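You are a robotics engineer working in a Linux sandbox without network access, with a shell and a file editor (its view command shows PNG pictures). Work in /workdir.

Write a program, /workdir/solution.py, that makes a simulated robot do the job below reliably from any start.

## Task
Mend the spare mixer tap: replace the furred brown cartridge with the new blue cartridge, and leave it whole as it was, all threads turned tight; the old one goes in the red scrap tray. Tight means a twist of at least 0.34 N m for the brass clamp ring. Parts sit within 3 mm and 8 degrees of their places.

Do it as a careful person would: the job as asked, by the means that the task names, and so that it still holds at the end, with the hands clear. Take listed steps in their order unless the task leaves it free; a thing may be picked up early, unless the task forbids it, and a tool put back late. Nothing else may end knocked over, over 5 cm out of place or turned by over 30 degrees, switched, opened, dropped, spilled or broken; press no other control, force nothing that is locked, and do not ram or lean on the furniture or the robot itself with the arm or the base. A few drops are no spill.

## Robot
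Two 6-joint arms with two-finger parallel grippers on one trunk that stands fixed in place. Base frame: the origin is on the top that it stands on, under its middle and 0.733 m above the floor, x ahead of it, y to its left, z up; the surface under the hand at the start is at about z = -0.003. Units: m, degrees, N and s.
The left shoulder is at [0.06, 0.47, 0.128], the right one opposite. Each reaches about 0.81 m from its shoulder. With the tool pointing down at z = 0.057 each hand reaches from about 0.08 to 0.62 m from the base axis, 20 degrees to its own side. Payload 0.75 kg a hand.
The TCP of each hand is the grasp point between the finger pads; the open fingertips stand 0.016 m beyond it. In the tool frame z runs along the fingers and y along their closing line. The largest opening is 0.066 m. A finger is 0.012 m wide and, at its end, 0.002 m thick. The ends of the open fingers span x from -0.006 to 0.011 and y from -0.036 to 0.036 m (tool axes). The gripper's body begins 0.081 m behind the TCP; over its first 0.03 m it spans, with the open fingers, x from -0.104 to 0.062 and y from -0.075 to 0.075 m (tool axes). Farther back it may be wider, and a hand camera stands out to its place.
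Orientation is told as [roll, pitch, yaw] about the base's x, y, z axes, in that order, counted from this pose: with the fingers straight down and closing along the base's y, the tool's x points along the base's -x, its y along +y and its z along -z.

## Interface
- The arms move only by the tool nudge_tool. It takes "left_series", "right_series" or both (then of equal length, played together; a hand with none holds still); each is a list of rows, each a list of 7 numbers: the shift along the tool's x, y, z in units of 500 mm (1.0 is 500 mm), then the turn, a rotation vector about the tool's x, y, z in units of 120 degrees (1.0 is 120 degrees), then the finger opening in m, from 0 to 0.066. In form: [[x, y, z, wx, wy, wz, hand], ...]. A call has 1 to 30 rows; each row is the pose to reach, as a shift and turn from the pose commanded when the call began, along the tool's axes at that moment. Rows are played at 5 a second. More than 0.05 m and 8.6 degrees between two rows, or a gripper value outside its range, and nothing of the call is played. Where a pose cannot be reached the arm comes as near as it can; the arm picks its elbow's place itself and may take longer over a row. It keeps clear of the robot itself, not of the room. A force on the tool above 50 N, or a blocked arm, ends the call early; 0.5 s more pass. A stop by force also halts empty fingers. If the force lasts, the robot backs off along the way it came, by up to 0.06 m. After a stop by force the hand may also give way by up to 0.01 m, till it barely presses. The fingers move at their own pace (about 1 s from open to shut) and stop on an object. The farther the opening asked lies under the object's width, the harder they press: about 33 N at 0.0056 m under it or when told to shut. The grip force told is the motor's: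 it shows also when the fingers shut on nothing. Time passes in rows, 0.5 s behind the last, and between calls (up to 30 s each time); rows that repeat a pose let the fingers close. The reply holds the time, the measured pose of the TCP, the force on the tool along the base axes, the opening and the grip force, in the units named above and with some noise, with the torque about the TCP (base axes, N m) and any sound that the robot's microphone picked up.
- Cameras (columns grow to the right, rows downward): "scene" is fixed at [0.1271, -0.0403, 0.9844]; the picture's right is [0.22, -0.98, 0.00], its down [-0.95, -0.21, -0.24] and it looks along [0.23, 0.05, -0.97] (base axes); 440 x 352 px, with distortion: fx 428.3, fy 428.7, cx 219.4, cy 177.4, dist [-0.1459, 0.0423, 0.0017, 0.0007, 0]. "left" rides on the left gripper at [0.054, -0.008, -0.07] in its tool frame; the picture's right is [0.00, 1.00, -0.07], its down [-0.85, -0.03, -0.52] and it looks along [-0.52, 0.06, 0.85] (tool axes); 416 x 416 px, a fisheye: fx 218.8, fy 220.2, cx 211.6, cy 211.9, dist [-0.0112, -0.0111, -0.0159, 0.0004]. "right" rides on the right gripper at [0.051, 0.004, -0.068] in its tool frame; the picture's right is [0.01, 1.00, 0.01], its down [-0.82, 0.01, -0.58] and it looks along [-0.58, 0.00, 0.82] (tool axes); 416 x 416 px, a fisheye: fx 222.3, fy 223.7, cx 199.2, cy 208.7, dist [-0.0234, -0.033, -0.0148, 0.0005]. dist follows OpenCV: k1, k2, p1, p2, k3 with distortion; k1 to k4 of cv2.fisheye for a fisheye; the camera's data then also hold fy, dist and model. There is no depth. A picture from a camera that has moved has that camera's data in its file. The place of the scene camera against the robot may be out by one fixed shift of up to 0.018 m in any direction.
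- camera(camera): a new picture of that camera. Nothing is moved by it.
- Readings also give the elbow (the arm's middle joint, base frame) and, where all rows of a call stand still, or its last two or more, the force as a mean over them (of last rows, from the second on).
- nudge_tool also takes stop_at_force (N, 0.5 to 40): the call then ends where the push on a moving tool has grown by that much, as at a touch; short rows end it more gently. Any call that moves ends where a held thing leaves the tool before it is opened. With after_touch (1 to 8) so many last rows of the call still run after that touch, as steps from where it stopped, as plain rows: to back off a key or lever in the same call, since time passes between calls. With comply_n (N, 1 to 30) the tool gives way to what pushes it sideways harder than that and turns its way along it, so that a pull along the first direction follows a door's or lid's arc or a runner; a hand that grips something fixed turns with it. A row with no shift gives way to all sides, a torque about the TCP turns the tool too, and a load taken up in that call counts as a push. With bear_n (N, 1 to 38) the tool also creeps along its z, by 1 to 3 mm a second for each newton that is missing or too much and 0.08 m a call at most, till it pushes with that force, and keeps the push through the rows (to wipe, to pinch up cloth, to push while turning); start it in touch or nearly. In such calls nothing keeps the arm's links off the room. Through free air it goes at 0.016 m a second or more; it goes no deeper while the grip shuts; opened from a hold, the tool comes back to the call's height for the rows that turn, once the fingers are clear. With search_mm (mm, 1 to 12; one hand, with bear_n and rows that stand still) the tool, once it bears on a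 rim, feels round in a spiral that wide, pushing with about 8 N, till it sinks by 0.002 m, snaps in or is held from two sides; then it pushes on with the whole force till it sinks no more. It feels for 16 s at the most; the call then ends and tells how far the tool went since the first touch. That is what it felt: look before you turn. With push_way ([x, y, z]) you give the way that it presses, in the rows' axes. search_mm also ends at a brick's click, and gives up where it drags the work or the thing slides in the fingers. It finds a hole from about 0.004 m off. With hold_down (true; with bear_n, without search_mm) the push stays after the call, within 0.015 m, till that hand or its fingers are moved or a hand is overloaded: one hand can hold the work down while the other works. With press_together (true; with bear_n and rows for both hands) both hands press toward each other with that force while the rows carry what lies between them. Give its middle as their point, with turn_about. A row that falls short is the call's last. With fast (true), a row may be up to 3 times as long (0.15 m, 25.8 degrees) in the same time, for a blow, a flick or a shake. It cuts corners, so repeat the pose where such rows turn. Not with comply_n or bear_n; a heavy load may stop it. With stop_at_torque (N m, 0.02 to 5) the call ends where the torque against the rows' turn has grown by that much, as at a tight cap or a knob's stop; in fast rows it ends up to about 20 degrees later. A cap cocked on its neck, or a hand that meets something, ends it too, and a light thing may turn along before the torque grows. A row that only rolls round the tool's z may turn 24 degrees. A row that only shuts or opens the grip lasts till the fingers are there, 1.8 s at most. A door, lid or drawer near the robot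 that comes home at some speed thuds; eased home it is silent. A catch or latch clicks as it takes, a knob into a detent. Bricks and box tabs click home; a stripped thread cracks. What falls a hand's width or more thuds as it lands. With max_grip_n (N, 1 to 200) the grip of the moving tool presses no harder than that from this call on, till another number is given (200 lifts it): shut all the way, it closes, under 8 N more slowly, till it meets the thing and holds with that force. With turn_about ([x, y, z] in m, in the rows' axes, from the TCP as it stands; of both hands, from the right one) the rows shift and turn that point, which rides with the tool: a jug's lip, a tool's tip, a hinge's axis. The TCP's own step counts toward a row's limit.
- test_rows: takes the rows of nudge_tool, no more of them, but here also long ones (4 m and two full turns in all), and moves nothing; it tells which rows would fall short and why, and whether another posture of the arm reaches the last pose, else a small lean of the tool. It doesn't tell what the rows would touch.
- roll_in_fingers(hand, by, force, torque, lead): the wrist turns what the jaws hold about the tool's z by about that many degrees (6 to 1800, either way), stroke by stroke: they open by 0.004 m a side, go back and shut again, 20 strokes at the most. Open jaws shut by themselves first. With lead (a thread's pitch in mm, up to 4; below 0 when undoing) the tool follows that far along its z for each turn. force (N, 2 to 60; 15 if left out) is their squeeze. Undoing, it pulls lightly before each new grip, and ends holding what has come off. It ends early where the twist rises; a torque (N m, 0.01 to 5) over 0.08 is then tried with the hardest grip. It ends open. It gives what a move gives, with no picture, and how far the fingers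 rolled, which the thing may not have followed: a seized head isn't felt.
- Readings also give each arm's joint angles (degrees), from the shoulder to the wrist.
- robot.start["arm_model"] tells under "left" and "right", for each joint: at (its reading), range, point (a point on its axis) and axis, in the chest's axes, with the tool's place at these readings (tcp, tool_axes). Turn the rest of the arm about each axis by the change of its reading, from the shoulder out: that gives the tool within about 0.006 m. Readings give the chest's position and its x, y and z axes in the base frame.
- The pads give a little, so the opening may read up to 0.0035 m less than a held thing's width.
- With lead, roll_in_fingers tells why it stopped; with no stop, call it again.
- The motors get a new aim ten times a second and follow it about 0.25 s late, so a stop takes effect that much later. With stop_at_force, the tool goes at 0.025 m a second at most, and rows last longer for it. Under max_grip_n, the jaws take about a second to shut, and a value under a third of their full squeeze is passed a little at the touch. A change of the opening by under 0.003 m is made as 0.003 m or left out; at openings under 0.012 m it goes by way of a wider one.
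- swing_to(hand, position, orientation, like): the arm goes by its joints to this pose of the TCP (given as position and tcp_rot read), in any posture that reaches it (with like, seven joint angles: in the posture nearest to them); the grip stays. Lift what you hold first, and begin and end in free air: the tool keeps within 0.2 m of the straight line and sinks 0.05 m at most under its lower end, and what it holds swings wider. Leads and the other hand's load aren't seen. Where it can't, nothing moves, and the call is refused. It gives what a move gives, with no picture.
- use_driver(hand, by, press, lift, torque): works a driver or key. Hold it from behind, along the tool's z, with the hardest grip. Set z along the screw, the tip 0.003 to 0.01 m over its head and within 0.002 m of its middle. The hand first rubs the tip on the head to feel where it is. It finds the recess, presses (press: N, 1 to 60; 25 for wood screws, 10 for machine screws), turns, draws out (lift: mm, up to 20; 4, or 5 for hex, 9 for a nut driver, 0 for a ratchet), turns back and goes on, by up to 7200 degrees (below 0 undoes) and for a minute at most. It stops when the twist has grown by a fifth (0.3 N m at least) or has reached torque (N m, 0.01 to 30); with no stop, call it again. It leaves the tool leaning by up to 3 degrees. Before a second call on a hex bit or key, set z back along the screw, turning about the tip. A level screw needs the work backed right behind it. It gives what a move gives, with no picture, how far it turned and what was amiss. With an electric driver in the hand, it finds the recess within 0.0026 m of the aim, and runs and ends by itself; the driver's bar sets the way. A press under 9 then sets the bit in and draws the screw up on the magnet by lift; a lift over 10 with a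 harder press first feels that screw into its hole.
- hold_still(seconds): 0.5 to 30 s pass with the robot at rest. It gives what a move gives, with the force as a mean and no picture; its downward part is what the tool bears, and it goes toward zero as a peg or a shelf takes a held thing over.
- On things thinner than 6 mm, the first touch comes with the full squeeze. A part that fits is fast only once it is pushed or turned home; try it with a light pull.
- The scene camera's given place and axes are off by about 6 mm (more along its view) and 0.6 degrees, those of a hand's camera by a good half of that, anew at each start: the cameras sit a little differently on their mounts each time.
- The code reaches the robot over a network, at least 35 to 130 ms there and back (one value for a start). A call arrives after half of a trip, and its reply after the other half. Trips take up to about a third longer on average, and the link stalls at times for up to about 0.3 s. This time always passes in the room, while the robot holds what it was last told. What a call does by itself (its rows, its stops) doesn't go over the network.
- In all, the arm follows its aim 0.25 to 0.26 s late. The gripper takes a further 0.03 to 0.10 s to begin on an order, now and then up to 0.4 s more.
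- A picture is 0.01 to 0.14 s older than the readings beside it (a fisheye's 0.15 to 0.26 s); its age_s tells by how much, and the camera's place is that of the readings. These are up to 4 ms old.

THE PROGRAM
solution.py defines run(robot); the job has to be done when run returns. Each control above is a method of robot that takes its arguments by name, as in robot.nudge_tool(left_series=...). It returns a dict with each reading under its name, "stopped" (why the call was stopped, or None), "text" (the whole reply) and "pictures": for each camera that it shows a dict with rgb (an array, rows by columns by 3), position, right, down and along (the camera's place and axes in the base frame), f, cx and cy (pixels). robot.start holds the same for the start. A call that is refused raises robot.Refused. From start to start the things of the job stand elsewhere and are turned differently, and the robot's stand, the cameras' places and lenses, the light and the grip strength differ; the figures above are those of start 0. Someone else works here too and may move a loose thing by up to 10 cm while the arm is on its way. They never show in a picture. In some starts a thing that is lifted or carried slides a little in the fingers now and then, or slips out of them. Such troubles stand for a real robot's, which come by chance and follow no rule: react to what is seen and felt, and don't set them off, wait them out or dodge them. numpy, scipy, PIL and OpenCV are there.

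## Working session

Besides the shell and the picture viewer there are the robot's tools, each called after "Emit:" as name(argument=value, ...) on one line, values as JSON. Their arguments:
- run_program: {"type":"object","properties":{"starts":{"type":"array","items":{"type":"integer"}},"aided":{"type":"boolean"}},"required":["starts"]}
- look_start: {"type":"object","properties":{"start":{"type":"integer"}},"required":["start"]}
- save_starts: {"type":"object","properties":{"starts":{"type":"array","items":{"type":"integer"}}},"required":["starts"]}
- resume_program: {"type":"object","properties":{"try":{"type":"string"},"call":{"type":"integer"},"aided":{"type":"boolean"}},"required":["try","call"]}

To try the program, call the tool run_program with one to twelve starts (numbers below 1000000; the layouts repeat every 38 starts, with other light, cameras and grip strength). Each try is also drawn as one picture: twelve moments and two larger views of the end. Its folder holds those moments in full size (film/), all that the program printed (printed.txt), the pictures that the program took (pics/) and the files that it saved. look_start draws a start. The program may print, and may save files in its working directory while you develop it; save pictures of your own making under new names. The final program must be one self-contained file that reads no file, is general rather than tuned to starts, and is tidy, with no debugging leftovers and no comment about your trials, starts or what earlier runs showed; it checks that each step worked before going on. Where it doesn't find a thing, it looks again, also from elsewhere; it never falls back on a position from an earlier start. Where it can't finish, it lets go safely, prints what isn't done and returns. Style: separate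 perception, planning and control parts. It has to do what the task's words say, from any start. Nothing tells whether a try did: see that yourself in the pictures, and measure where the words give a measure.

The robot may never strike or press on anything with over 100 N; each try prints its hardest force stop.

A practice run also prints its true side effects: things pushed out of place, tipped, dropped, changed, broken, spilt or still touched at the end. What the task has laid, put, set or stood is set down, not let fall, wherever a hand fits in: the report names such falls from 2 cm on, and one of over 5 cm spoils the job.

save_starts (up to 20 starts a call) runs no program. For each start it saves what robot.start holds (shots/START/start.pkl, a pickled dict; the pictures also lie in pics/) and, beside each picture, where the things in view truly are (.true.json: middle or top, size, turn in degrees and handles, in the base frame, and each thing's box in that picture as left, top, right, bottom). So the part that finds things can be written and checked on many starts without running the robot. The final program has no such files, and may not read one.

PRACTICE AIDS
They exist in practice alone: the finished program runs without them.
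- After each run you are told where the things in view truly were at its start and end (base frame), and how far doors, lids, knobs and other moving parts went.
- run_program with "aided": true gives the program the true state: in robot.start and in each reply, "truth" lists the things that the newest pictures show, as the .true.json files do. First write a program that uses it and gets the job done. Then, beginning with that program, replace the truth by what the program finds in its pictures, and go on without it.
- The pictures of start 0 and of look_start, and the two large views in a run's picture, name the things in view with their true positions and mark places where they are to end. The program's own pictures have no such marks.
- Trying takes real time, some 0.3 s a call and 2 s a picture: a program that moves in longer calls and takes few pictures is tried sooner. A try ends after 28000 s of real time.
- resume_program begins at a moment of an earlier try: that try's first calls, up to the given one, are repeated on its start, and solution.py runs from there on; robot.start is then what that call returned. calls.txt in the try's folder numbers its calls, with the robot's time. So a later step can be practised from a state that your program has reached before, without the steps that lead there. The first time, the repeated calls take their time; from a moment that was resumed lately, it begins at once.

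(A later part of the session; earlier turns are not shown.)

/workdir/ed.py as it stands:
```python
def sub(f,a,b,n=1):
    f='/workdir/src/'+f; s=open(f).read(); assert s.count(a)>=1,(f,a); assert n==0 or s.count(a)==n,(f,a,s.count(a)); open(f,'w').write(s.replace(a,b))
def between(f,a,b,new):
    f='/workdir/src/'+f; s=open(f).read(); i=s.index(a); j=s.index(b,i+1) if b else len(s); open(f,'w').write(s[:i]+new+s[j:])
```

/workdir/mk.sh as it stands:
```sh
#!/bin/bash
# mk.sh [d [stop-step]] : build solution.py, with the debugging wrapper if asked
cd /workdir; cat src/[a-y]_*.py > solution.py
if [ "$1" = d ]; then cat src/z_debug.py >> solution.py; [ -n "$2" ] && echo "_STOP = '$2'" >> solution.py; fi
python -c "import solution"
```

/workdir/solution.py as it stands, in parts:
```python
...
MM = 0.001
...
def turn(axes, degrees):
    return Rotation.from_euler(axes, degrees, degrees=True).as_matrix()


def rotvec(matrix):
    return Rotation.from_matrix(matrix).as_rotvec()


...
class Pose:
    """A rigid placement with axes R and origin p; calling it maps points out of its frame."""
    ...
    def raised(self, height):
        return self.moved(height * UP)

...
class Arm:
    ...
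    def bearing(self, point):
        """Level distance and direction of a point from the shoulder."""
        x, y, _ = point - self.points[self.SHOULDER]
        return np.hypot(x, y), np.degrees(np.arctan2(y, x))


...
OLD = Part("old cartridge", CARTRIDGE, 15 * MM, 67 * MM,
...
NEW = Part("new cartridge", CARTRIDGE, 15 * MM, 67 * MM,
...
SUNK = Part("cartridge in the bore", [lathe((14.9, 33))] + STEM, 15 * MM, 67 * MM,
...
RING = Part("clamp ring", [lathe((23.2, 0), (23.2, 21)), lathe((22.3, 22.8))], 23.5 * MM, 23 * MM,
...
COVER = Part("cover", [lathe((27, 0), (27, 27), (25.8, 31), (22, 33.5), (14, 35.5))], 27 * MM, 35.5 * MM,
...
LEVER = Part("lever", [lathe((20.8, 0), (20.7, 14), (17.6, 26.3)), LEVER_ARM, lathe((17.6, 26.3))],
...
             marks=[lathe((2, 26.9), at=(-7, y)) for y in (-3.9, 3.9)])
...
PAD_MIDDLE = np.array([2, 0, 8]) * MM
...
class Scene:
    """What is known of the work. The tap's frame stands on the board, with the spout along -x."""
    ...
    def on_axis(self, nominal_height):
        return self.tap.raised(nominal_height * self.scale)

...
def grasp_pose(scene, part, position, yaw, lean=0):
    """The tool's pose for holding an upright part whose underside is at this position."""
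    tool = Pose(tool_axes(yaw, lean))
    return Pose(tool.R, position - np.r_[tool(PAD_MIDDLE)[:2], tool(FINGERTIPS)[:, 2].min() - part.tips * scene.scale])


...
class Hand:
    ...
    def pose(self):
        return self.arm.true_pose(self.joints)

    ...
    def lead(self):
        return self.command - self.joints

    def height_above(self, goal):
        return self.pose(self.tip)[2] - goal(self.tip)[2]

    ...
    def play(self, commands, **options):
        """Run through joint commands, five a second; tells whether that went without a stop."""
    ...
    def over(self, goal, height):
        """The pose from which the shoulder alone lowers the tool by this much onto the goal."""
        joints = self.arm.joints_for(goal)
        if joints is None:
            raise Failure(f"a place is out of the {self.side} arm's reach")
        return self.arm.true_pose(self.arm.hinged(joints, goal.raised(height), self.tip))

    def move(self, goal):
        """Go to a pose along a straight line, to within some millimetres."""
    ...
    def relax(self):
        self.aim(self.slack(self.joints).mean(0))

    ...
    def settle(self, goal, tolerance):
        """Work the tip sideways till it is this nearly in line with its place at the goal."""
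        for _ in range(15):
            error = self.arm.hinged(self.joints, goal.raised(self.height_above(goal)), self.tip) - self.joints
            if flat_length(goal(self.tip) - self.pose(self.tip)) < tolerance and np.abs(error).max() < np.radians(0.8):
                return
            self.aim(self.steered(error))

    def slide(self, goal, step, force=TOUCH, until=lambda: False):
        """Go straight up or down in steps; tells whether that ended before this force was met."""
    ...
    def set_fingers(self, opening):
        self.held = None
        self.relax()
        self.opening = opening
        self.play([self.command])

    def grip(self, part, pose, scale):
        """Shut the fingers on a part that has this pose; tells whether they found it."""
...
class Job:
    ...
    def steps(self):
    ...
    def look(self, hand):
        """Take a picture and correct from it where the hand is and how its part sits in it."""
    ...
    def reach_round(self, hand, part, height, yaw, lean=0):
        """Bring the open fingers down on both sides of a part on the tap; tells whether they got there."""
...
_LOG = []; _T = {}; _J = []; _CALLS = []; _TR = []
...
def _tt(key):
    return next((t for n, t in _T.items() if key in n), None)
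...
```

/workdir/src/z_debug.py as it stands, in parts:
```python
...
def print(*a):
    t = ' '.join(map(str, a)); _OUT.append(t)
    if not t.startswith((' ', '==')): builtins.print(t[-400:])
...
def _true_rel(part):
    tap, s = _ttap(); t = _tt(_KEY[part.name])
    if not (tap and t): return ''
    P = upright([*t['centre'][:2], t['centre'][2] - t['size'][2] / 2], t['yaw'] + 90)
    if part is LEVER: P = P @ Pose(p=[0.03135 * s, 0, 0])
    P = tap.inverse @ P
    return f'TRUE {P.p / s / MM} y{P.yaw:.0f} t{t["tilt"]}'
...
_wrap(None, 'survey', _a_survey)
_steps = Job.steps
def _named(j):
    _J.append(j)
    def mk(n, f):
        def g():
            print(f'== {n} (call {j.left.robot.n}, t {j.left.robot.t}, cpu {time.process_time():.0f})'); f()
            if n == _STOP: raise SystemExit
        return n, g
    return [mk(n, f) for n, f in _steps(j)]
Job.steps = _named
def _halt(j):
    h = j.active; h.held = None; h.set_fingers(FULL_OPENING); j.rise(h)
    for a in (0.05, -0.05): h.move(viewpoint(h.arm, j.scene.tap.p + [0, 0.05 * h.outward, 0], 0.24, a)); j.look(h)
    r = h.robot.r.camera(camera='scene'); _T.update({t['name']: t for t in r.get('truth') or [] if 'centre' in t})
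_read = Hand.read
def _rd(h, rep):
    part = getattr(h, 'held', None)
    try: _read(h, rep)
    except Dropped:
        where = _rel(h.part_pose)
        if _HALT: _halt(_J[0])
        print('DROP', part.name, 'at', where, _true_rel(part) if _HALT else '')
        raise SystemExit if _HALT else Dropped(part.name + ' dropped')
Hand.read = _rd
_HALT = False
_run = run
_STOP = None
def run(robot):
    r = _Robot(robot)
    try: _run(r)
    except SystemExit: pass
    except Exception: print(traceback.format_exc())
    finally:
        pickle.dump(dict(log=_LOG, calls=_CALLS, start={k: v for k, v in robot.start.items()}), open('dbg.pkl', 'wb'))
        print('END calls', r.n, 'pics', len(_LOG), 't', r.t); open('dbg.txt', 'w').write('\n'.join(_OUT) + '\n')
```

```bash
cd /workdir && python - <<'E'
from ed import *
between('z_debug.py','_steps = Job.steps','Job.steps = _named','''_steps = Job.steps
_STATES = {}; _RESUME = None; _EXPERIMENT = None
_PARTS = {p.name: p for p in (OLD, NEW, SUNK, RING, COVER, LEVER)}
import io, base64
class _P(pickle.Pickler):
    def persistent_id(s, o):
        if isinstance(o, Part): return ('part', o.name)
        if isinstance(o, _Robot): return ('robot', '')
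        if isinstance(o, type) and o.__name__ in ('Job', 'Hand', 'Arm', 'Scene', 'Pose'): return ('class', o.__name__)
def _dump(j):
    def plain(o):
        if isinstance(o, Part): return ('@part', o.name)
        if isinstance(o, _Robot): return ('@robot',)
        if isinstance(o, Hand) and o.side in seen: return ('@hand', o.side)
        if isinstance(o, Hand): seen.add(o.side)
        if type(o).__name__ in ('Job', 'Hand', 'Arm', 'Scene', 'Pose'): return ('@obj', type(o).__name__, {k: plain(v) for k, v in vars(o).items()})
        if isinstance(o, dict): return ('@dict', [(plain(k), plain(v)) for k, v in o.items()])
        if isinstance(o, (list, tuple)): return ('@list', [plain(v) for v in o])
        return copy.deepcopy(o)
    seen = set(); return plain(j)
def _load(o, robot, hands):
    if not isinstance(o, tuple): return o
    if o[0] == '@part': return _PARTS[o[1]]
    if o[0] == '@robot': return robot
    if o[0] == '@hand': return hands[o[1]]
    if o[0] == '@dict': return {_load(k, robot, hands): _load(v, robot, hands) for k, v in o[1]}
    if o[0] == '@list': return [_load(v, robot, hands) for v in o[1]]
    x = hands[o[2]['side']] if o[1] == 'Hand' else _J[0] if o[1] == 'Job' else Scene(None) if o[1] == 'Scene' else object.__new__(globals()[o[1]])
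    vars(x).update({k: _load(v, robot, hands) for k, v in o[2].items()}); return x
def _named(j):
    _J.append(j); steps = _steps(j)
    def mk(n, f):
        def g():
            _STATES[n] = (j.left.robot.n, _dump(j))
            print(f'== {n} (call {j.left.robot.n}, t {j.left.robot.t}, cpu {time.process_time():.0f})')
            if _EXPERIMENT and _EXPERIMENT[0] in n: _EXPERIMENT[1](j); raise SystemExit
            f()
            if _STOP and _STOP in n: raise SystemExit
        return n, g
    if _RESUME:
        name, (j.left.robot.n, state) = pickle.loads(base64.b64decode(_RESUME))
        _load(state, j.left.robot, dict(left=j.left, right=j.right)); steps = steps[[n for n, f in steps].index(name):]
    return [mk(n, f) for n, f in steps]
''')
between('z_debug.py','class _P(pickle','def _dump','')
sub('z_debug.py',"calls=_CALLS,","calls=_CALLS, states=_STATES,")
E
cat > rs.py <<'E'
# rs.py RUN START 'step': append the saved state of that step to solution.py
import sys,pickle,base64,glob
f=glob.glob(f'/workdir/runs/{int(sys.argv[1]):03d}_*start{sys.argv[2]}/dbg.pkl')[0]
S=pickle.load(open(f,'rb'))['states']; n=[k for k in S if sys.argv[3] in k][0]
open('/workdir/solution.py','a').write(f"_RESUME = {base64.b64encode(pickle.dumps((n,S[n])))!r}\n"); print(f.split('/')[3],n,'call',S[n][0])
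E
cat > dev/x1.py <<'E'
def _x(j):
    h, sc = j.right, j.scene
    yaw = h.arm.bearing(sc.tap.p)[1]
    j.reach_round(h, OLD, OLD.seat, yaw)
    def trial(tx, ty, dx, dy, N, up=0):
        g = grasp_pose(sc, OLD, sc.on_axis(OLD.seat + up * MM).p, yaw) @ Pose(p=PAD_MIDDLE) @ Pose(turn('xy', [tx, ty]), [dx * MM, dy * MM, 0]) @ Pose(p=-PAD_MIDDLE)
        h.move(g.raised(8 * MM)); h.move(h.over(g, 3 * MM)); h.slide(g, 2 * MM); h.settle(g, 0.4 * MM)
        e = g.inverse @ h.pose
        h.opening = 0.0; h.relax(); h.play([h.command] * 8, max_grip_n=N); h.grip(OLD, sc.on_axis(OLD.seat), sc.scale)
        c = len(_CALLS); z = h.pose.p[2]; h.extra_slack[:] = 0
        ok = h.slide(h.pose.raised(12 * MM), 2 * MM, 14)
        C = _CALLS[c:]; j.look(h); t1 = _true_rel(OLD)
        h.set_fingers(0.05); j.look(h)
        print(' X', tx, ty, dx, dy, N, up, np.degrees(rotvec(e.R))[:2], ok, *[f"{(x['p'][2] - z) / MM:.0f}/{-np.degrees(x['c'] - x['q'])[1]:.1f}" for x in C], t1, '>', _true_rel(OLD))
    for a in [(0, 0, 0, 0, 200), (0, 0, 0, 0, 5), (1.5, 0, 0, 0, 200), (-1.5, 0, 0, 0, 200), (0, 1.5, 0, 0, 200), (0, -1.5, 0, 0, 200), (0, 0, 0, 1.5, 200), (0, 0, 0, -1.5, 200),
              (3, 0, 0, 0, 200), (-3, 0, 0, 0, 200), (3, 0, 0, 0, 5), (-3, 0, 0, 0, 5), (0, 0, 0, 0, 200), (0, 0, 0, 0, 10)]:
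        trial(*a)
_EXPERIMENT = ('old cartridge', _x)
E
./mk.sh d; cat dev/x1.py >> solution.py
```

```text
(no output)
```

Emit:
run_program(starts=[30,8], aided=true)

```text
start 30: the program ran to its end; ended at 775 s after 814 calls; force stops 0; side effects: none; picture: runs/030_start30/film.png
truly, at the start (base frame, m): new blue cartridge middle [0.433, 0.104, 0.037], turned 73.0 degrees; chrome cover middle [0.342, -0.128, 0.102], turned -103.0 degrees; tap lever middle [0.311, -0.12, 0.143], turned -103.0 degrees; red scrap tray top [0.331, -0.321, 0.007], turned 65.0 degrees; blue pyjama top middle [0.454, 0.452, 0.029], its own corners (two of the hem, then the upper outer ends) [[0.449, 0.373, -0.001], [0.45, 0.445, -0.001], [0.558, 0.488, -0.002], [0.371, 0.407, -0.002]], the middle of its top edge [0.488, 0.532, 0.002], 21% lying open; pyjama basket middle [0.463, 0.447, 0.036], turned -7.0 degrees; red scrap tray middle [0.331, -0.321, 0.014], turned 65.0 degrees; spare mixer tap middle [0.312, -0.121, 0.049], turned -103.0 degrees; mixer tap leaflet middle [0.608, -0.168, 0.131], turned -96.0 degrees; mixer work board middle [0.315, -0.093, -0.002], turned -97.0 degrees
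truly, at the end (base frame, m): new blue cartridge middle [0.433, 0.104, 0.037], turned 73.0 degrees; brass clamp ring middle [0.266, 0.036, 0.015], turned 68.0 degrees; chrome cover middle [0.198, -0.023, 0.021], turned -129.0 degrees; tap lever middle [0.207, -0.252, 0.019], turned -90.0 degrees; furred brown cartridge middle [0.342, -0.129, 0.11], turned -103.0 degrees; red scrap tray top [0.331, -0.322, 0.007], turned 65.0 degrees; spare mixer tap middle [0.311, -0.122, 0.049], turned -104.0 degrees; mixer work board middle [0.315, -0.094, -0.002], turned -97.0 degrees; red scrap tray middle [0.331, -0.322, 0.014], turned 65.0 degrees; mixer tap leaflet middle [0.608, -0.168, 0.131], turned -96.0 degrees; blue pyjama top middle [0.454, 0.452, 0.029], its own corners (two of the hem, then the upper outer ends) [[0.449, 0.373, -0.001], [0.45, 0.445, -0.001], [0.558, 0.488, -0.002], [0.371, 0.407, -0.002]], the middle of its top edge [0.488, 0.532, 0.002], 21% lying open; pyjama basket middle [0.463, 0.447, 0.036], turned -7.0 degrees
END calls 814 pics 66 t 775.0

start 8: the program ran to its end; ended at 837 s after 797 calls; force stops 0; side effects: none; picture: runs/030_start8/film.png
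truly, at the start (base frame, m): new blue cartridge middle [0.399, 0.103, 0.037], turned 75.0 degrees; chrome cover middle [0.289, -0.048, 0.102], turned -111.0 degrees; tap lever middle [0.259, -0.037, 0.144], turned -111.0 degrees; red scrap tray top [0.267, -0.282, 0.006], turned 63.0 degrees; spare mixer tap middle [0.26, -0.037, 0.049], turned -111.0 degrees; mixer tap leaflet middle [0.52, -0.119, 0.135], turned -105.0 degrees; mixer work board middle [0.259, -0.051, -0.002], turned -105.0 degrees; red scrap tray middle [0.267, -0.282, 0.013], turned 63.0 degrees
truly, at the end (base frame, m): new blue cartridge middle [0.399, 0.103, 0.037], turned 75.0 degrees; brass clamp ring middle [0.322, -0.19, 0.014], turned 53.0 degrees; chrome cover middle [0.166, -0.246, 0.021], turned -29.0 degrees; tap lever middle [0.168, -0.174, 0.019], turned -90.0 degrees; furred brown cartridge middle [0.279, -0.066, 0.113], turned -158.0 degrees; red scrap tray top [0.266, -0.282, 0.006], turned 63.0 degrees; spare mixer tap middle [0.26, -0.038, 0.049], turned -111.0 degrees; mixer work board middle [0.259, -0.051, -0.002], turned -105.0 degrees; mixer tap leaflet middle [0.52, -0.119, 0.135], turned -105.0 degrees; red scrap tray middle [0.266, -0.282, 0.013], turned 63.0 degrees; blue pyjama top middle [0.469, 0.471, 0.029], its own corners (two of the hem, then the upper outer ends) [[0.453, 0.393, -0.001], [0.464, 0.465, -0.001], [0.577, 0.493, -0.001], [0.381, 0.437, -0.001]], the middle of its top edge [0.513, 0.546, 0.003], 21% lying open; pyjama basket middle [0.477, 0.465, 0.034], turned -15.0 degrees
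END calls 797 pics 66 t 836.6
```

```bash
cd /workdir && grep -h '^ X' runs/030_start*/dbg.txt | sed 's/  */ /g; s/\[ /[/g; s/TRUE //g'
```

```text
 X 0 0 0 0 200 0 [0.2 0. ] False -0/2.3 -0/2.6 2/2.6 2/2.9 2/3.1 2/3.4 2/3.7 [-0.3 -1. 70. ] y-0 t0 > [-0.3 -1. 70. ] y-0 t0
 X 0 0 0 0 5 0 [-0.1 0.2] False 0/2.3 0/2.5 0/2.8 0/3.1 0/3.3 0/3.6 0/3.8 [-0.3 -1. 70. ] y-0 t0 > [-0.3 -1. 70. ] y-0 t0
 X 1.5 0 0 0 200 0 [-0.2 0.1] False 0/2.3 0/2.5 0/2.8 0/3.0 0/3.3 0/3.6 0/3.8 [-0.5 -0.1 70. ] y-0 t0 > [-0.5 -0.1 70. ] y-0 t0
 X -1.5 0 0 0 200 0 [-0.2 0.1] False -0/2.3 -0/2.5 -0/2.8 -0/3.0 0/3.3 0/3.6 0/3.8 [-0.5 -0.1 70. ] y-1 t0 > [-0.5 -0.1 70. ] y-1 t0
 X 0 1.5 0 0 200 0 [-0.1 0.1] False 0/2.3 -0/2.5 -0/2.8 -0/3.0 -0/3.3 -0/3.6 0/3.8 [-0.5 -0.1 70. ] y-1 t0 > [-0.5 -0.1 70. ] y-1 t0
 X 0 -1.5 0 0 200 0 [-0. -0.2] False 0/2.3 -0/2.5 -0/2.8 -0/3.0 0/3.4 0/3.6 [-0.5 0.4 70. ] y-0 t0 > [-0.5 0.4 70. ] y-0 t0
 X 0 0 0 1.5 200 0 [0.1 0.2] False 0/2.3 0/2.5 0/2.8 0/3.0 0/3.3 -0/3.6 0/3.8 [-0.5 0.4 70. ] y-0 t0 > [-0.5 0.4 70. ] y-0 t0
 X 0 0 0 -1.5 200 0 [-0.1 0. ] False 0/2.3 0/2.5 0/2.8 0/3.0 -0/3.3 -0/3.6 0/3.8 [-0.5 0.4 70. ] y-0 t0 > [-0.5 0.4 70. ] y-0 t0
 X 3 0 0 0 200 0 [0. 0.5] False 0/2.3 0/2.5 0/2.8 0/3.0 0/3.3 0/3.5 0/3.8 [-1.4 0.2 70. ] y1 t1 > [-1.4 0.2 70. ] y1 t1
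 X -3 0 0 0 200 0 [-0.1 -0.3] False 0/2.3 0/2.5 0/2.8 0/3.0 0/3.3 0/3.6 0/3.8 [0.7 -0.3 70. ] y1 t1 > [0.7 -0.3 70. ] y1 t1
 X 3 0 0 0 5 0 [-0.1 0.1] False 0/2.3 0/2.5 0/2.8 0/3.0 0/3.3 0/3.5 1/3.8 [0.7 -0.3 70. ] y1 t1 > [0.7 -0.3 70. ] y1 t1
 X -3 0 0 0 5 0 [-0.1 0.1] False -0/2.3 0/2.5 0/2.8 0/3.0 0/3.3 1/3.5 2/3.8 [0.7 -0.3 70. ] y1 t1 > [0.7 -0.3 70. ] y1 t1
 X 0 0 0 0 200 0 [0.3 0.1] False -0/2.3 -0/2.5 -0/2.8 -0/3.1 -0/3.3 0/3.6 0/3.8 [1.6 -0. 70. ] y1 t1 > [1.6 -0. 70. ] y1 t1
 X 0 0 0 0 10 0 [0.1 -0.2] False -0/2.3 -0/2.5 -0/2.8 0/3.1 0/3.3 0/3.6 0/3.8 [0.4 0.7 70. ] y1 t1 > [0.4 0.7 70. ] y1 t1
 X 0 0 0 0 200 0 [-0. 0.1] True -0/2.4 0/2.6 0/2.8 3/2.8 4/2.9 5/3.0 8/2.9 11/2.8 12/2.9 [0.3 0.5 82.1] y1 t1 > [0.3 0.5 82.1] y1 t1
 X 0 0 0 0 5 0 [0. 0.2] True -0/2.5 -0/2.7 2/2.6 5/2.6 5/2.8 7/2.8 12/2.5 [0.3 0.5 93.5] y0 t2 > [-3. -1.8 78.3] y0 t8
 X 1.5 0 0 0 200 0 [0. 0.5] True -0/2.4 -0/2.6 1/2.8 3/2.8 7/2.6 8/2.7 12/2.4 [-3.5 -3. 89.7] y0 t9 > [1. -1.3 75.4] y0 t4
 X -1.5 0 0 0 200 0 [0. -0.] True -0/2.4 0/2.6 1/2.9 2/3.0 6/2.6 8/2.8 11/2.6 13/2.5 [-0.8 -2. 87.8] y0 t4 > [-0.8 -2. 78.3] y0 t5
 X 0 1.5 0 0 200 0 [0. -0.3] True 0/2.4 1/2.6 1/2.8 3/3.0 7/2.8 9/2.8 13/2.5 [-0.8 -2. 91.6] y0 t6 > [-2.3 -3.6 79.2] y-4 t9
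 X 0 -1.5 0 0 200 0 [-0. -0.3] True 0/2.4 1/2.6 1/2.8 5/2.6 5/2.8 10/2.5 13/2.4 [-2.3 -3.6 91.6] y-4 t10 > [-2.3 -8.7 83. ] y-5 t19
 X 0 0 0 1.5 200 0 [0.1 -0.1] True -0/2.4 1/2.6 3/2.6 4/2.7 8/2.4 11/2.4 12/2.4 [-2.3 -8.7 94.5] y-5 t20 > [-2.1 -14.8 81.1] y-3 t37
 X 0 0 0 -1.5 200 0 [-0.1 0.6] True 0/2.4 0/2.6 3/2.5 3/2.7 6/2.6 6/2.9 10/2.6 11/2.7 14/2.6 [-3. -15.1 94.5] y-3 t39 > [-6.2 -17.4 72.5] y19 t78
 X 3 0 0 0 200 0 [0. 0.5] True -0/2.5 2/2.5 3/2.6 6/2.5 7/2.5 8/2.7 11/2.5 [-6.7 -18.6 83. ] y22 t79 > [-3.7 -18.5 74.5] y-56 t70
 X -3 0 0 0 200 0 [0.1 -0. ] True 0/2.4 1/2.5 3/2.6 5/2.6 7/2.5 8/2.7 12/2.4 [-4.3 -19.7 85.9] y-58 t71 > [-3.4 -19.3 74.5] y-47 t68
 X 3 0 0 0 5 0 [0. 0.] True 0/2.4 3/2.3 3/2.5 5/2.6 7/2.5 7/2.8 11/2.7 12/2.7 [-3.4 -19.3 86.9] y-48 t69 > [-1.6 -18.7 73.5] y-37 t74
 X -3 0 0 0 5 0 [-0.1 0.4] True 0/2.5 0/2.7 4/2.6 5/2.6 7/2.7 9/2.6 10/2.7 13/2.6 [-1.3 -19.6 85. ] y-39 t76 > [-2.5 -19. 72.5] y-45 t75
 X 0 0 0 0 200 0 [-0.2 0.4] True 0/2.4 -0/2.7 4/2.5 7/2.4 8/2.4 8/2.6 10/2.7 14/2.4 [-2.5 -19. 85.9] y-53 t78 > [-4.1 -17.6 72.5] y-29 t79
 X 0 0 0 0 10 0 [0.1 0.2] True -0/2.5 -0/2.7 4/2.5 5/2.5 7/2.6 8/2.7 9/2.9 14/2.6 [-3.7 -18.5 85. ] y-41 t82 > [-3.7 -18.5 72.5] y-47 t76
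```

```bash
cd /workdir && cat > dev/x2.py <<'E'
def _x(j):
    h, sc = j.right, j.scene
    yaw = h.arm.bearing(sc.tap.p)[1]
    j.reach_round(h, OLD, OLD.seat, yaw)
    h.grip(OLD, sc.on_axis(OLD.seat), sc.scale); start = h.pose; out = []
    def spy():
        F = _CALLS[-1]['F'][2]; h.robot.camera(camera='right'); _LOG.pop(); t, c = _tt('spare mixer'), _tt('brown')
        out.append(f"{h.height_above(start) / MM:.0f}:{np.degrees(h.lead[1]):.1f}:{F:.0f}N:c{c['centre'][2] / MM:.0f}/{c['tilt']}:t{t['centre'][2] / MM:.0f}/{t['tilt']}")
    for dz in (16, -3, 16, -3):
        h.extra_slack[:] = 0
        h.slide(start.raised(dz * MM), 3 * MM, 36 if dz > 0 else 25, until=spy); spy(); print(' X', *out); out.clear()
    h.set_fingers(0.05)
_EXPERIMENT = ('old cartridge', _x)
E
./mk.sh d; cat dev/x2.py >> solution.py; python rs.py 30 30 'old cartridge'
```

```text
030_start30 put the old cartridge in the tray call 361
```

```bash
cd /workdir && ls && wc -l src/*.py && cat dev/x2.py && cat mk.sh rs.py sec.sh
```

```text
dev
ed.py
lib.py
lv.py
mk.sh
mont.py
pics
plot.py
rs.py
runs
sec.sh
shots
shp.py
solution.py
src
src_v1
start0
t1.py
t10.py
t11.py
t2.py
t3.py
t4.py
t5.py
t6.py
t7.py
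t8.py
t9.py
tl.py
v
  254 src/a_model.py
  145 src/b_view.py
  231 src/c_scene.py
  147 src/d_parts.py
  135 src/e_plan.py
  199 src/f_hand.py
  406 src/g_job.py
  152 src/z_debug.py
 1669 total
def _x(j):
    h, sc = j.right, j.scene
    yaw = h.arm.bearing(sc.tap.p)[1]
    j.reach_round(h, OLD, OLD.seat, yaw)
    h.grip(OLD, sc.on_axis(OLD.seat), sc.scale); start = h.pose; out = []
    def spy():
        F = _CALLS[-1]['F'][2]; h.robot.camera(camera='right'); _LOG.pop(); t, c = _tt('spare mixer'), _tt('brown')
        out.append(f"{h.height_above(start) / MM:.0f}:{np.degrees(h.lead[1]):.1f}:{F:.0f}N:c{c['centre'][2] / MM:.0f}/{c['tilt']}:t{t['centre'][2] / MM:.0f}/{t['tilt']}")
    for dz in (16, -3, 16, -3):
        h.extra_slack[:] = 0
        h.slide(start.raised(dz * MM), 3 * MM, 36 if dz > 0 else 25, until=spy); spy(); print(' X', *out); out.clear()
    h.set_fingers(0.05)
_EXPERIMENT = ('old cartridge', _x)
#!/bin/bash
# mk.sh [d [stop-step]] : build solution.py, with the debugging wrapper if asked
cd /workdir; cat src/[a-y]_*.py > solution.py
if [ "$1" = d ]; then cat src/z_debug.py >> solution.py; [ -n "$2" ] && echo "_STOP = '$2'" >> solution.py; fi
python -c "import solution"
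# rs.py RUN START 'step': append the saved state of that step to solution.py
import sys,pickle,base64,glob
f=glob.glob(f'/workdir/runs/{int(sys.argv[1]):03d}_*start{sys.argv[2]}/dbg.pkl')[0]
S=pickle.load(open(f,'rb'))['states']; n=[k for k in S if sys.argv[3] in k][0]
open('/workdir/solution.py','a').write(f"_RESUME = {base64.b64encode(pickle.dumps((n,S[n])))!r}\n"); print(f.split('/')[3],n,'call',S[n][0])
#!/bin/bash
# sec.sh RUN START 'section text' [width]: print one step of a debug log
awk -v k="$3" '/^==/{on=index($0,k)>0} on' /workdir/runs/$(printf %03d $1)_start$2/dbg.txt | grep -v "^   tray None\|standing new cartridge None" | sed 's/  */ /g; s/\[ /[/g' | cut -c1-${4:-230}
```

```bash
cd /workdir && cat src/a_model.py src/e_plan.py
```

```text
"""Replace the cartridge of a mixer tap with a two-armed robot.

The lever, the cover and the clamp ring come off and wait on the work board, the old cartridge
goes into the scrap tray, the new one is keyed into the bore, and the tap is put together again.

The arms' own readings are coarse, so each hand camera is placed against the edges of the board
and of the tap's base plate, and a held part is measured in the fingers before it is fitted.

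Sections: geometry, models, perception, planning, control, job.
Lengths are in metres and angles in degrees, but for joint angles and rotation vectors (radians).
"""
import itertools
import re
from dataclasses import dataclass, field, replace

import cv2
import numpy as np
from scipy import ndimage
from scipy.optimize import least_squares
from scipy.spatial import cKDTree
from scipy.spatial.transform import Rotation

MM = 0.001
UP = np.array([0.0, 0.0, 1.0])
DOWNWARD = np.diag([-1.0, 1.0, -1.0])


class Failure(Exception):
    """A step could not be done."""


class Dropped(Failure):
    """A part has left the fingers."""


# ======================================================================================
# Geometry
# ======================================================================================

def turn(axes, degrees):
    return Rotation.from_euler(axes, degrees, degrees=True).as_matrix()


def rotvec(matrix):
    return Rotation.from_matrix(matrix).as_rotvec()


def unit(vectors):
    return vectors / (np.linalg.norm(vectors, axis=-1, keepdims=True) + 1e-12)


def wrap(degrees, period=360):
    return (degrees + period / 2) % period - period / 2


def flat_length(vectors):
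    return np.linalg.norm(np.asarray(vectors)[..., :2], axis=-1)


def flat_grid(xs, ys, z=0.0):
    x, y = np.meshgrid(xs, ys, indexing="ij")
    return np.stack([x, y, np.full_like(x, z)], -1)


class Pose:
    """A rigid placement with axes R and origin p; calling it maps points out of its frame."""

    def __init__(self, R=np.eye(3), p=(0, 0, 0)):
        self.R = np.array(R, float)
        self.p = np.array(p, float)

    def __call__(self, points):
        return np.asarray(points, float) @ self.R.T + self.p

    def __matmul__(self, other):
        return Pose(self.R @ other.R, self(other.p))

    def moved(self, shift=(0, 0, 0), rotation=(0, 0, 0)):
        return Pose(Rotation.from_rotvec(rotation).as_matrix() @ self.R, self.p + shift)

    def raised(self, height):
        return self.moved(height * UP)

    def gap(self, other):
        """The shift and the rotation that lead to another pose."""
        return np.r_[other.p - self.p, rotvec(other.R @ self.R.T)]

    @property
    def inverse(self):
        return Pose(self.R.T, -self.R.T @ self.p)

    @property
    def yaw(self):
        return np.degrees(np.arctan2(-self.R[0, 1], self.R[1, 1]))

    @property
    def tilt(self):
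        return np.degrees(np.arccos(np.clip(self.R[2, 2], -1, 1)))


def upright(position, yaw):
    return Pose(turn("z", yaw), position)


class Arm:
    """An arm's kinematics, with the joint offsets and the shift that pictures have shown."""
    JOINTS = [0, 1, 3, 4, 5, 6]
    SHOULDER, ELBOW, ROLL = 1, 2, 5

    def __init__(self, start, side):
        model = start["arm_model"][side]
        chest = Pose(np.array(start["chest axes"]).T, start["chest position"])
        self.home = np.radians(model["at"])[self.JOINTS]
        self.limits = np.radians(model["range"])[self.JOINTS].T
        self.points = chest(model["point"])[self.JOINTS]
        self.axes = unit(np.array(model["axis"])[self.JOINTS] @ chest.R.T)
        self.tool = Pose(Rotation.from_matrix(chest.R @ np.array(model["tool_axes"]).T).as_matrix(),
                         chest(model["tcp"]))
        self.errors = np.zeros(9)

    def chain(self, joints):
        """The tool's pose as the robot reads it, and its Jacobian."""
        link, axes, points = Pose(), [], []
        rotations = Rotation.from_rotvec(self.axes * (joints - self.home)[:, None]).as_matrix()
        for rotation, axis, point in zip(rotations, self.axes, self.points):
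            axes.append(link.R @ axis)
            points.append(link(point))
            link = link @ Pose(rotation, point - rotation @ point)
        tool = link @ self.tool
        return tool, np.hstack([np.cross(axes, tool.p - points), axes]).T

    def solve(self, pose, joints):
        """The joints at which the robot reads this pose, or None."""
        for _ in range(40):
            tool, jacobian = self.chain(joints)
            gap = tool.gap(pose)
            if np.abs(gap).max() < 1e-6:
                return joints if np.all(joints == np.clip(joints, *self.limits)) else None
            step = np.linalg.solve(jacobian.T @ jacobian + 1e-6 * np.eye(6), jacobian.T @ gap)
            joints = wrap(joints + step * min(1, 0.3 / np.abs(step).max()), 2 * np.pi)
        return None

    def true_pose(self, joints):
        return self.chain(joints + self.errors[:6])[0].moved(self.errors[6:])

    def joints_for(self, pose, near=np.radians([40, 20, 70, 0, 80, 0])):
        """The joints at which the tool truly has this pose, or None."""
        joints = self.solve(pose.moved(-self.errors[6:]), near)
        return None if joints is None else joints - self.errors[:6]

    def hinged(self, joints, goal, point):
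        """Joints with the same elbow bend that bring a point of the tool to its place at the goal.

        The tool takes the goal's axes too, but for a tilt about the shoulder's axis.
        """
        for _ in range(5):
            tool, jacobian = self.chain(joints + self.errors[:6])
            jacobian[:3] += np.cross(jacobian[3:].T, tool.R @ point).T
            jacobian[:, self.ELBOW] = np.r_[0, 0, 0, jacobian[3:, self.SHOULDER]]
            step = np.linalg.solve(jacobian, np.r_[goal(point) - tool(point) - self.errors[6:], tool.gap(goal)[3:]])
            step[self.ELBOW] = 0
            joints = joints + step
        return joints

    def learn(self, joints, pose):
        """Make the least change of the errors that explains a pose seen at these joints."""
        doubt = np.r_[np.radians([0.3, 0.4, 0.6, 0.6, 0.6, 0.6]), [2 * MM] * 3]
        slopes = np.hstack([self.chain(joints + self.errors[:6])[1], np.eye(6, 3)])
        for _ in range(2):
            self.errors = self.errors + doubt * (np.linalg.pinv(slopes * doubt) @ self.true_pose(joints).gap(pose))

    def bearing(self, point):
        """Level distance and direction of a point from the shoulder."""
        x, y, _ = point - self.points[self.SHOULDER]
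        return np.hypot(x, y), np.degrees(np.arctan2(y, x))


# ======================================================================================
# Models: convex pieces at nominal size, listed from the bottom up
# ======================================================================================

def lathe(*profile, at=(0, 0)):
    """A solid of revolution from (radius, height) pairs in mm."""
    a = np.linspace(0, 2 * np.pi, 48, endpoint=False)
    return MM * np.vstack([np.stack([at[0] + r * np.cos(a), at[1] + r * np.sin(a), 0 * a + z], 1)
                           for r, z in profile])


def block(xs, ys, zs):
    """All combinations of the given coordinates in mm."""
    return MM * np.array(list(itertools.product(xs, ys, zs)), float)


@dataclass(eq=False)
class Part:
    """A part of the tap. Its origin is the middle of its underside."""
    name: str
    pieces: list
    radius: float
    height: float
    seat: float                                  # height of the underside above the board, fitted
    entry: float                                 # the same where the last tight fit begins
    inside: float                                # the same below which it has surely gone in
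    tips: float                                  # fingertips above the underside in a grasp
    marks: list = field(default_factory=list)    # flat features on its top


STEM = [lathe((10.4, 33), (10.4, 46)), block((-4.4, 4.4), (-4.4, 4.4), (46, 66.7))]
STEM_TOP = [block((-4.4, 4.4), (-4.4, 4.4), [66.7])]
CARTRIDGE = [lathe((14.9, 0), (14.9, 33))] + STEM
LEVER_ARM = np.vstack([block([-15], (-8.3, 8.3), (23, 26.7)), block([-83.1], (-8.8, 8.8), (26, 30.2))])

OLD = Part("old cartridge", CARTRIDGE, 15 * MM, 67 * MM,
           seat=70 * MM, entry=90 * MM, inside=77 * MM, tips=23 * MM, marks=STEM_TOP)
NEW = Part("new cartridge", CARTRIDGE, 15 * MM, 67 * MM,
           seat=70 * MM, entry=90 * MM, inside=77 * MM, tips=20 * MM, marks=STEM_TOP)
SUNK = Part("cartridge in the bore", [lathe((14.9, 33))] + STEM, 15 * MM, 67 * MM,
            seat=70 * MM, entry=90 * MM, inside=77 * MM, tips=24 * MM, marks=STEM_TOP)
RING = Part("clamp ring", [lathe((23.2, 0), (23.2, 21)), lathe((22.3, 22.8))], 23.5 * MM, 23 * MM,
            seat=84 * MM, entry=102 * MM, inside=92 * MM, tips=3 * MM, marks=[lathe((11, 22.8))])
COVER = Part("cover", [lathe((27, 0), (27, 27), (25.8, 31), (22, 33.5), (14, 35.5))], 27 * MM, 35.5 * MM,
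             seat=78 * MM, entry=107 * MM, inside=84 * MM, tips=5 * MM, marks=[lathe((12, 35.5))])
LEVER = Part("lever", [lathe((20.8, 0), (20.7, 14), (17.6, 26.3)), LEVER_ARM, lathe((17.6, 26.3))],
             21 * MM, 31.5 * MM, seat=120 * MM, entry=137 * MM, inside=126 * MM, tips=3 * MM,
             marks=[lathe((2, 26.9), at=(-7, y)) for y in (-3.9, 3.9)])

PLATE_SIDES = MM * np.array([54.9, 80, 94.2, 80])     # from the tap's axis along +x, +y, -x, -y
PLATE_TOP = 9.6 * MM
PLATE = block(np.linspace(-95, 55, 5), np.linspace(-80, 80, 5), (0, 10))
TAP_BODY = [lathe((31, 10), (27, 14), (27, 78), (20, 90)), block((-116, -60, 0), (-15, 15), (30, 57))]
SIDE_NORMALS = np.array([[1.0, 0, 0], [0, 1, 0], [-1, 0, 0], [0, -1, 0]])

TRAY_FLOOR = 4 * MM
TRAY_RIM = 22 * MM
RING_TRAVEL = 5 * MM
KEY_HEIGHT = 4 * MM

FINGERTIPS = block((0, 10), [0], [16])
PAD_MIDDLE = np.array([2, 0, 8]) * MM
GRIPPER_BODY = [block((-30, 30), (-75, 75), (-81, -111)), block((40, 66), (-20, 20), (-62, -111)),
                block((-104, 0), (-25, 25), (-81, -130))]
FULL_OPENING = 66 * MM
# A finger's silhouette lines in the tool frame, y outward from its pad: start, end, inward, samples.
FINGER_LINES = [((10.3, 2.7, 14.2), (16.36, 15.8, -16), (-1, 0, -0.3), 24),
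                ((8.0, 0.02, 16.1), (2.2, -0.09, 15.85), (0, 0, -1), 8),
                ((-0.37, 0.11, 14.2), (-11.32, 3.2, -16), (1, 0, 0), 24)]
# A finger's cross-sections: z, half width, thickness.
FINGER_SECTIONS = [(18, 11, 3), (-10, 16, 14), (-35, 20, 26), (-50, 26, 40), (-80, 30, 50)]


def finger_pieces(opening):
    half = opening / 2 / MM
    return [np.vstack([block((-x, 0, x), (side * half, side * (half + y)), [z]) for z, x, y in pair])
            for side in (-1, 1) for pair in zip(FINGER_SECTIONS, FINGER_SECTIONS[1:])]


# ======================================================================================
# Planning
# ======================================================================================

HEADROOM = 28 * MM
LEAST_ELBOW_BEND = np.radians(33)


def tool_axes(yaw, lean=0):
    """Fingers down, turned by yaw, then leant about their closing line so that they point ahead."""
    return turn("z", yaw) @ turn("y", -lean) @ DOWNWARD


def grasp_pose(scene, part, position, yaw, lean=0):
    """The tool's pose for holding an upright part whose underside is at this position."""
    tool = Pose(tool_axes(yaw, lean))
    return Pose(tool.R, position - np.r_[tool(PAD_MIDDLE)[:2], tool(FINGERTIPS)[:, 2].min() - part.tips * scene.scale])


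def opening_for(scene, part):
    return min(FULL_OPENING, 2 * part.radius * scene.scale + 20 * MM)


def travel_level(scene):
    """The height above which fingertips and held parts pass over everything on the board."""
    return max(piece[:, 2].max() for piece in scene.tap_pieces()) + HEADROOM


def within_reach(arm, pose):
    joints = arm.joints_for(pose)
    return joints is not None and joints[Arm.ELBOW] > LEAST_ELBOW_BEND


def least_lean(scene, arm, part, position, yaw):
    """The smallest lean with which a part can be taken at this place, or None."""
    leans = range(0, 46, 3)
    return next((lean for lean in leans if within_reach(arm, grasp_pose(scene, part, position, yaw, lean))), None)


def tap_grasp(scene, arm, part):
    """Yaw and lean of the tool for taking a part off the tap or fitting it."""
    direction = arm.bearing(scene.tap.p)[1]
    seat = scene.on_axis(part.seat).p
    options = []
    for limit in (0, 15) if part is LEVER else (0, 30, 90):
        yaw = scene.tap.yaw + np.clip(direction - scene.tap.yaw, -limit, limit)
        lean = least_lean(scene, arm, part, seat, yaw)
        if lean is not None:
            options.append((yaw, lean))
    if not options:
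        raise Failure(f"the {part.name} is out of reach")
    return min(options, key=lambda option: option[1])


def cloud(pieces, count):
    """Points spread over convex pieces."""
    chance = np.random.default_rng(0)
    ends = np.concatenate([chance.choice(piece, (count, 2)) for piece in pieces])
    return ends[:, 0] + chance.beta(0.5, 0.5, (len(ends), 1)) * (ends[:, 1] - ends[:, 0])


def obstacles(scene, but):
    """All things but one, as a function that tells how far a set of points keeps from them."""
    rise, along = np.meshgrid(np.arange(0, 0.28, 0.01), np.arange(-0.35, 0.35, 0.01))
    leaflet = np.stack([scene.board_sides[0] + 20 * MM + 0.6 * rise, along, rise], -1).reshape(-1, 3)
    others = scene.without(but)
    pieces = others.tap_pieces() + others.loose_pieces() + scene.tray_pieces() + scene.placed([PLATE], scene.tap)
    tree = cKDTree(np.vstack([cloud(pieces, 1000), scene.board(leaflet)]))
    return lambda points, enough: min(enough, tree.query(points, distance_upper_bound=enough)[0].min())


def gripper_points(scene, part):
    return cloud(finger_pieces(opening_for(scene, part)) + GRIPPER_BODY, 40)


def board_grasp(scene, arm, part, least):
    """Yaw and lean (at least `least`) of the tool for taking a part that stands on the board."""
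    pose = scene.loose[part]
    room, gripper = obstacles(scene, part), gripper_points(scene, part)
    usual = pose.yaw + tap_grasp(scene, arm, part)[0] - scene.tap.yaw if part is LEVER else 0
    options = []
    for extra in (0,) if part is LEVER else range(-105, 106, 15):
        yaw = wrap(usual + extra)
        lean = least_lean(scene, arm, part, pose.p, yaw)
        if lean is not None:
            lean = max(lean, least)
            clear = room(grasp_pose(scene, part, pose.p, yaw, lean)(gripper), 18 * MM)
            options.append((clear / MM - 0.01 * abs(extra) - 0.2 * lean, yaw, lean))
    if not options:
        raise Failure(f"the {part.name} is out of reach")
    return max(options)[1:]


def parking_place(scene, arm, part, in_hand):
    """A free place on the board for a held part: the part's pose there."""
    room, tool = obstacles(scene, part), in_hand.inverse
    gripper, body = tool(gripper_points(scene, part)), cloud(scene.placed(part.pieces, Pose()), 60)
    spots = board_grid(scene, -part.radius - 12 * MM, 12 * MM).reshape(-1, 3)
    options = []
    for spot in spots:
        distance = arm.bearing(spot)[0]
        if not 0.24 < distance < 0.6 or flat_length(spot) < 0.2 or room([spot], 35 * MM) < 35 * MM:
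            continue
        for yaw in (0, -30, 30, -60, 60):
            pose = upright(spot, yaw - tool.yaw)
            clear = min(room(pose(body), 35 * MM), 2 * room(pose(gripper), 20 * MM))
            merit = (clear + 0.2 * min(scene.board_margin(spot), 55 * MM) - 0.02 * flat_length(spot - scene.tap.p)
                     - 0.1 * max(0, distance - 0.48) - 0.02 * MM * abs(yaw))
            options.append((merit, pose))
    for _, pose in sorted(options, key=lambda option: -option[0]):
        if within_reach(arm, pose @ tool):
            return pose
    raise Failure(f"there is no free place for the {part.name}")


def is_free(scene, part, place):
    return obstacles(scene, part)(cloud(scene.placed(part.pieces, place), 60), 12 * MM) >= 12 * MM


def tray_place(scene, arm, position, in_hand):
    """The held part's pose on the tray's floor, with the hand pointing away from its shoulder."""
    return upright([*position[:2], scene.level + TRAY_FLOOR], arm.bearing(position)[1] - in_hand.inverse.yaw)


def viewpoint(arm, place, height, aside=0, roll=0):
    """A pose this high above a place, and as nearly over it as can be, that points the tool at it."""
    frame = upright(place, arm.bearing(place)[1])
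    for back in np.arange(0, 0.3, 0.02):
        slant = np.degrees([-np.arctan2(back, height), -np.arctan2(aside, np.hypot(back, height))])
        pose = frame @ Pose(turn("YXZ", [*slant, roll]) @ DOWNWARD, [-back, aside, height])
        if within_reach(arm, pose):
            return pose
    raise Failure("a place cannot be looked at")
```

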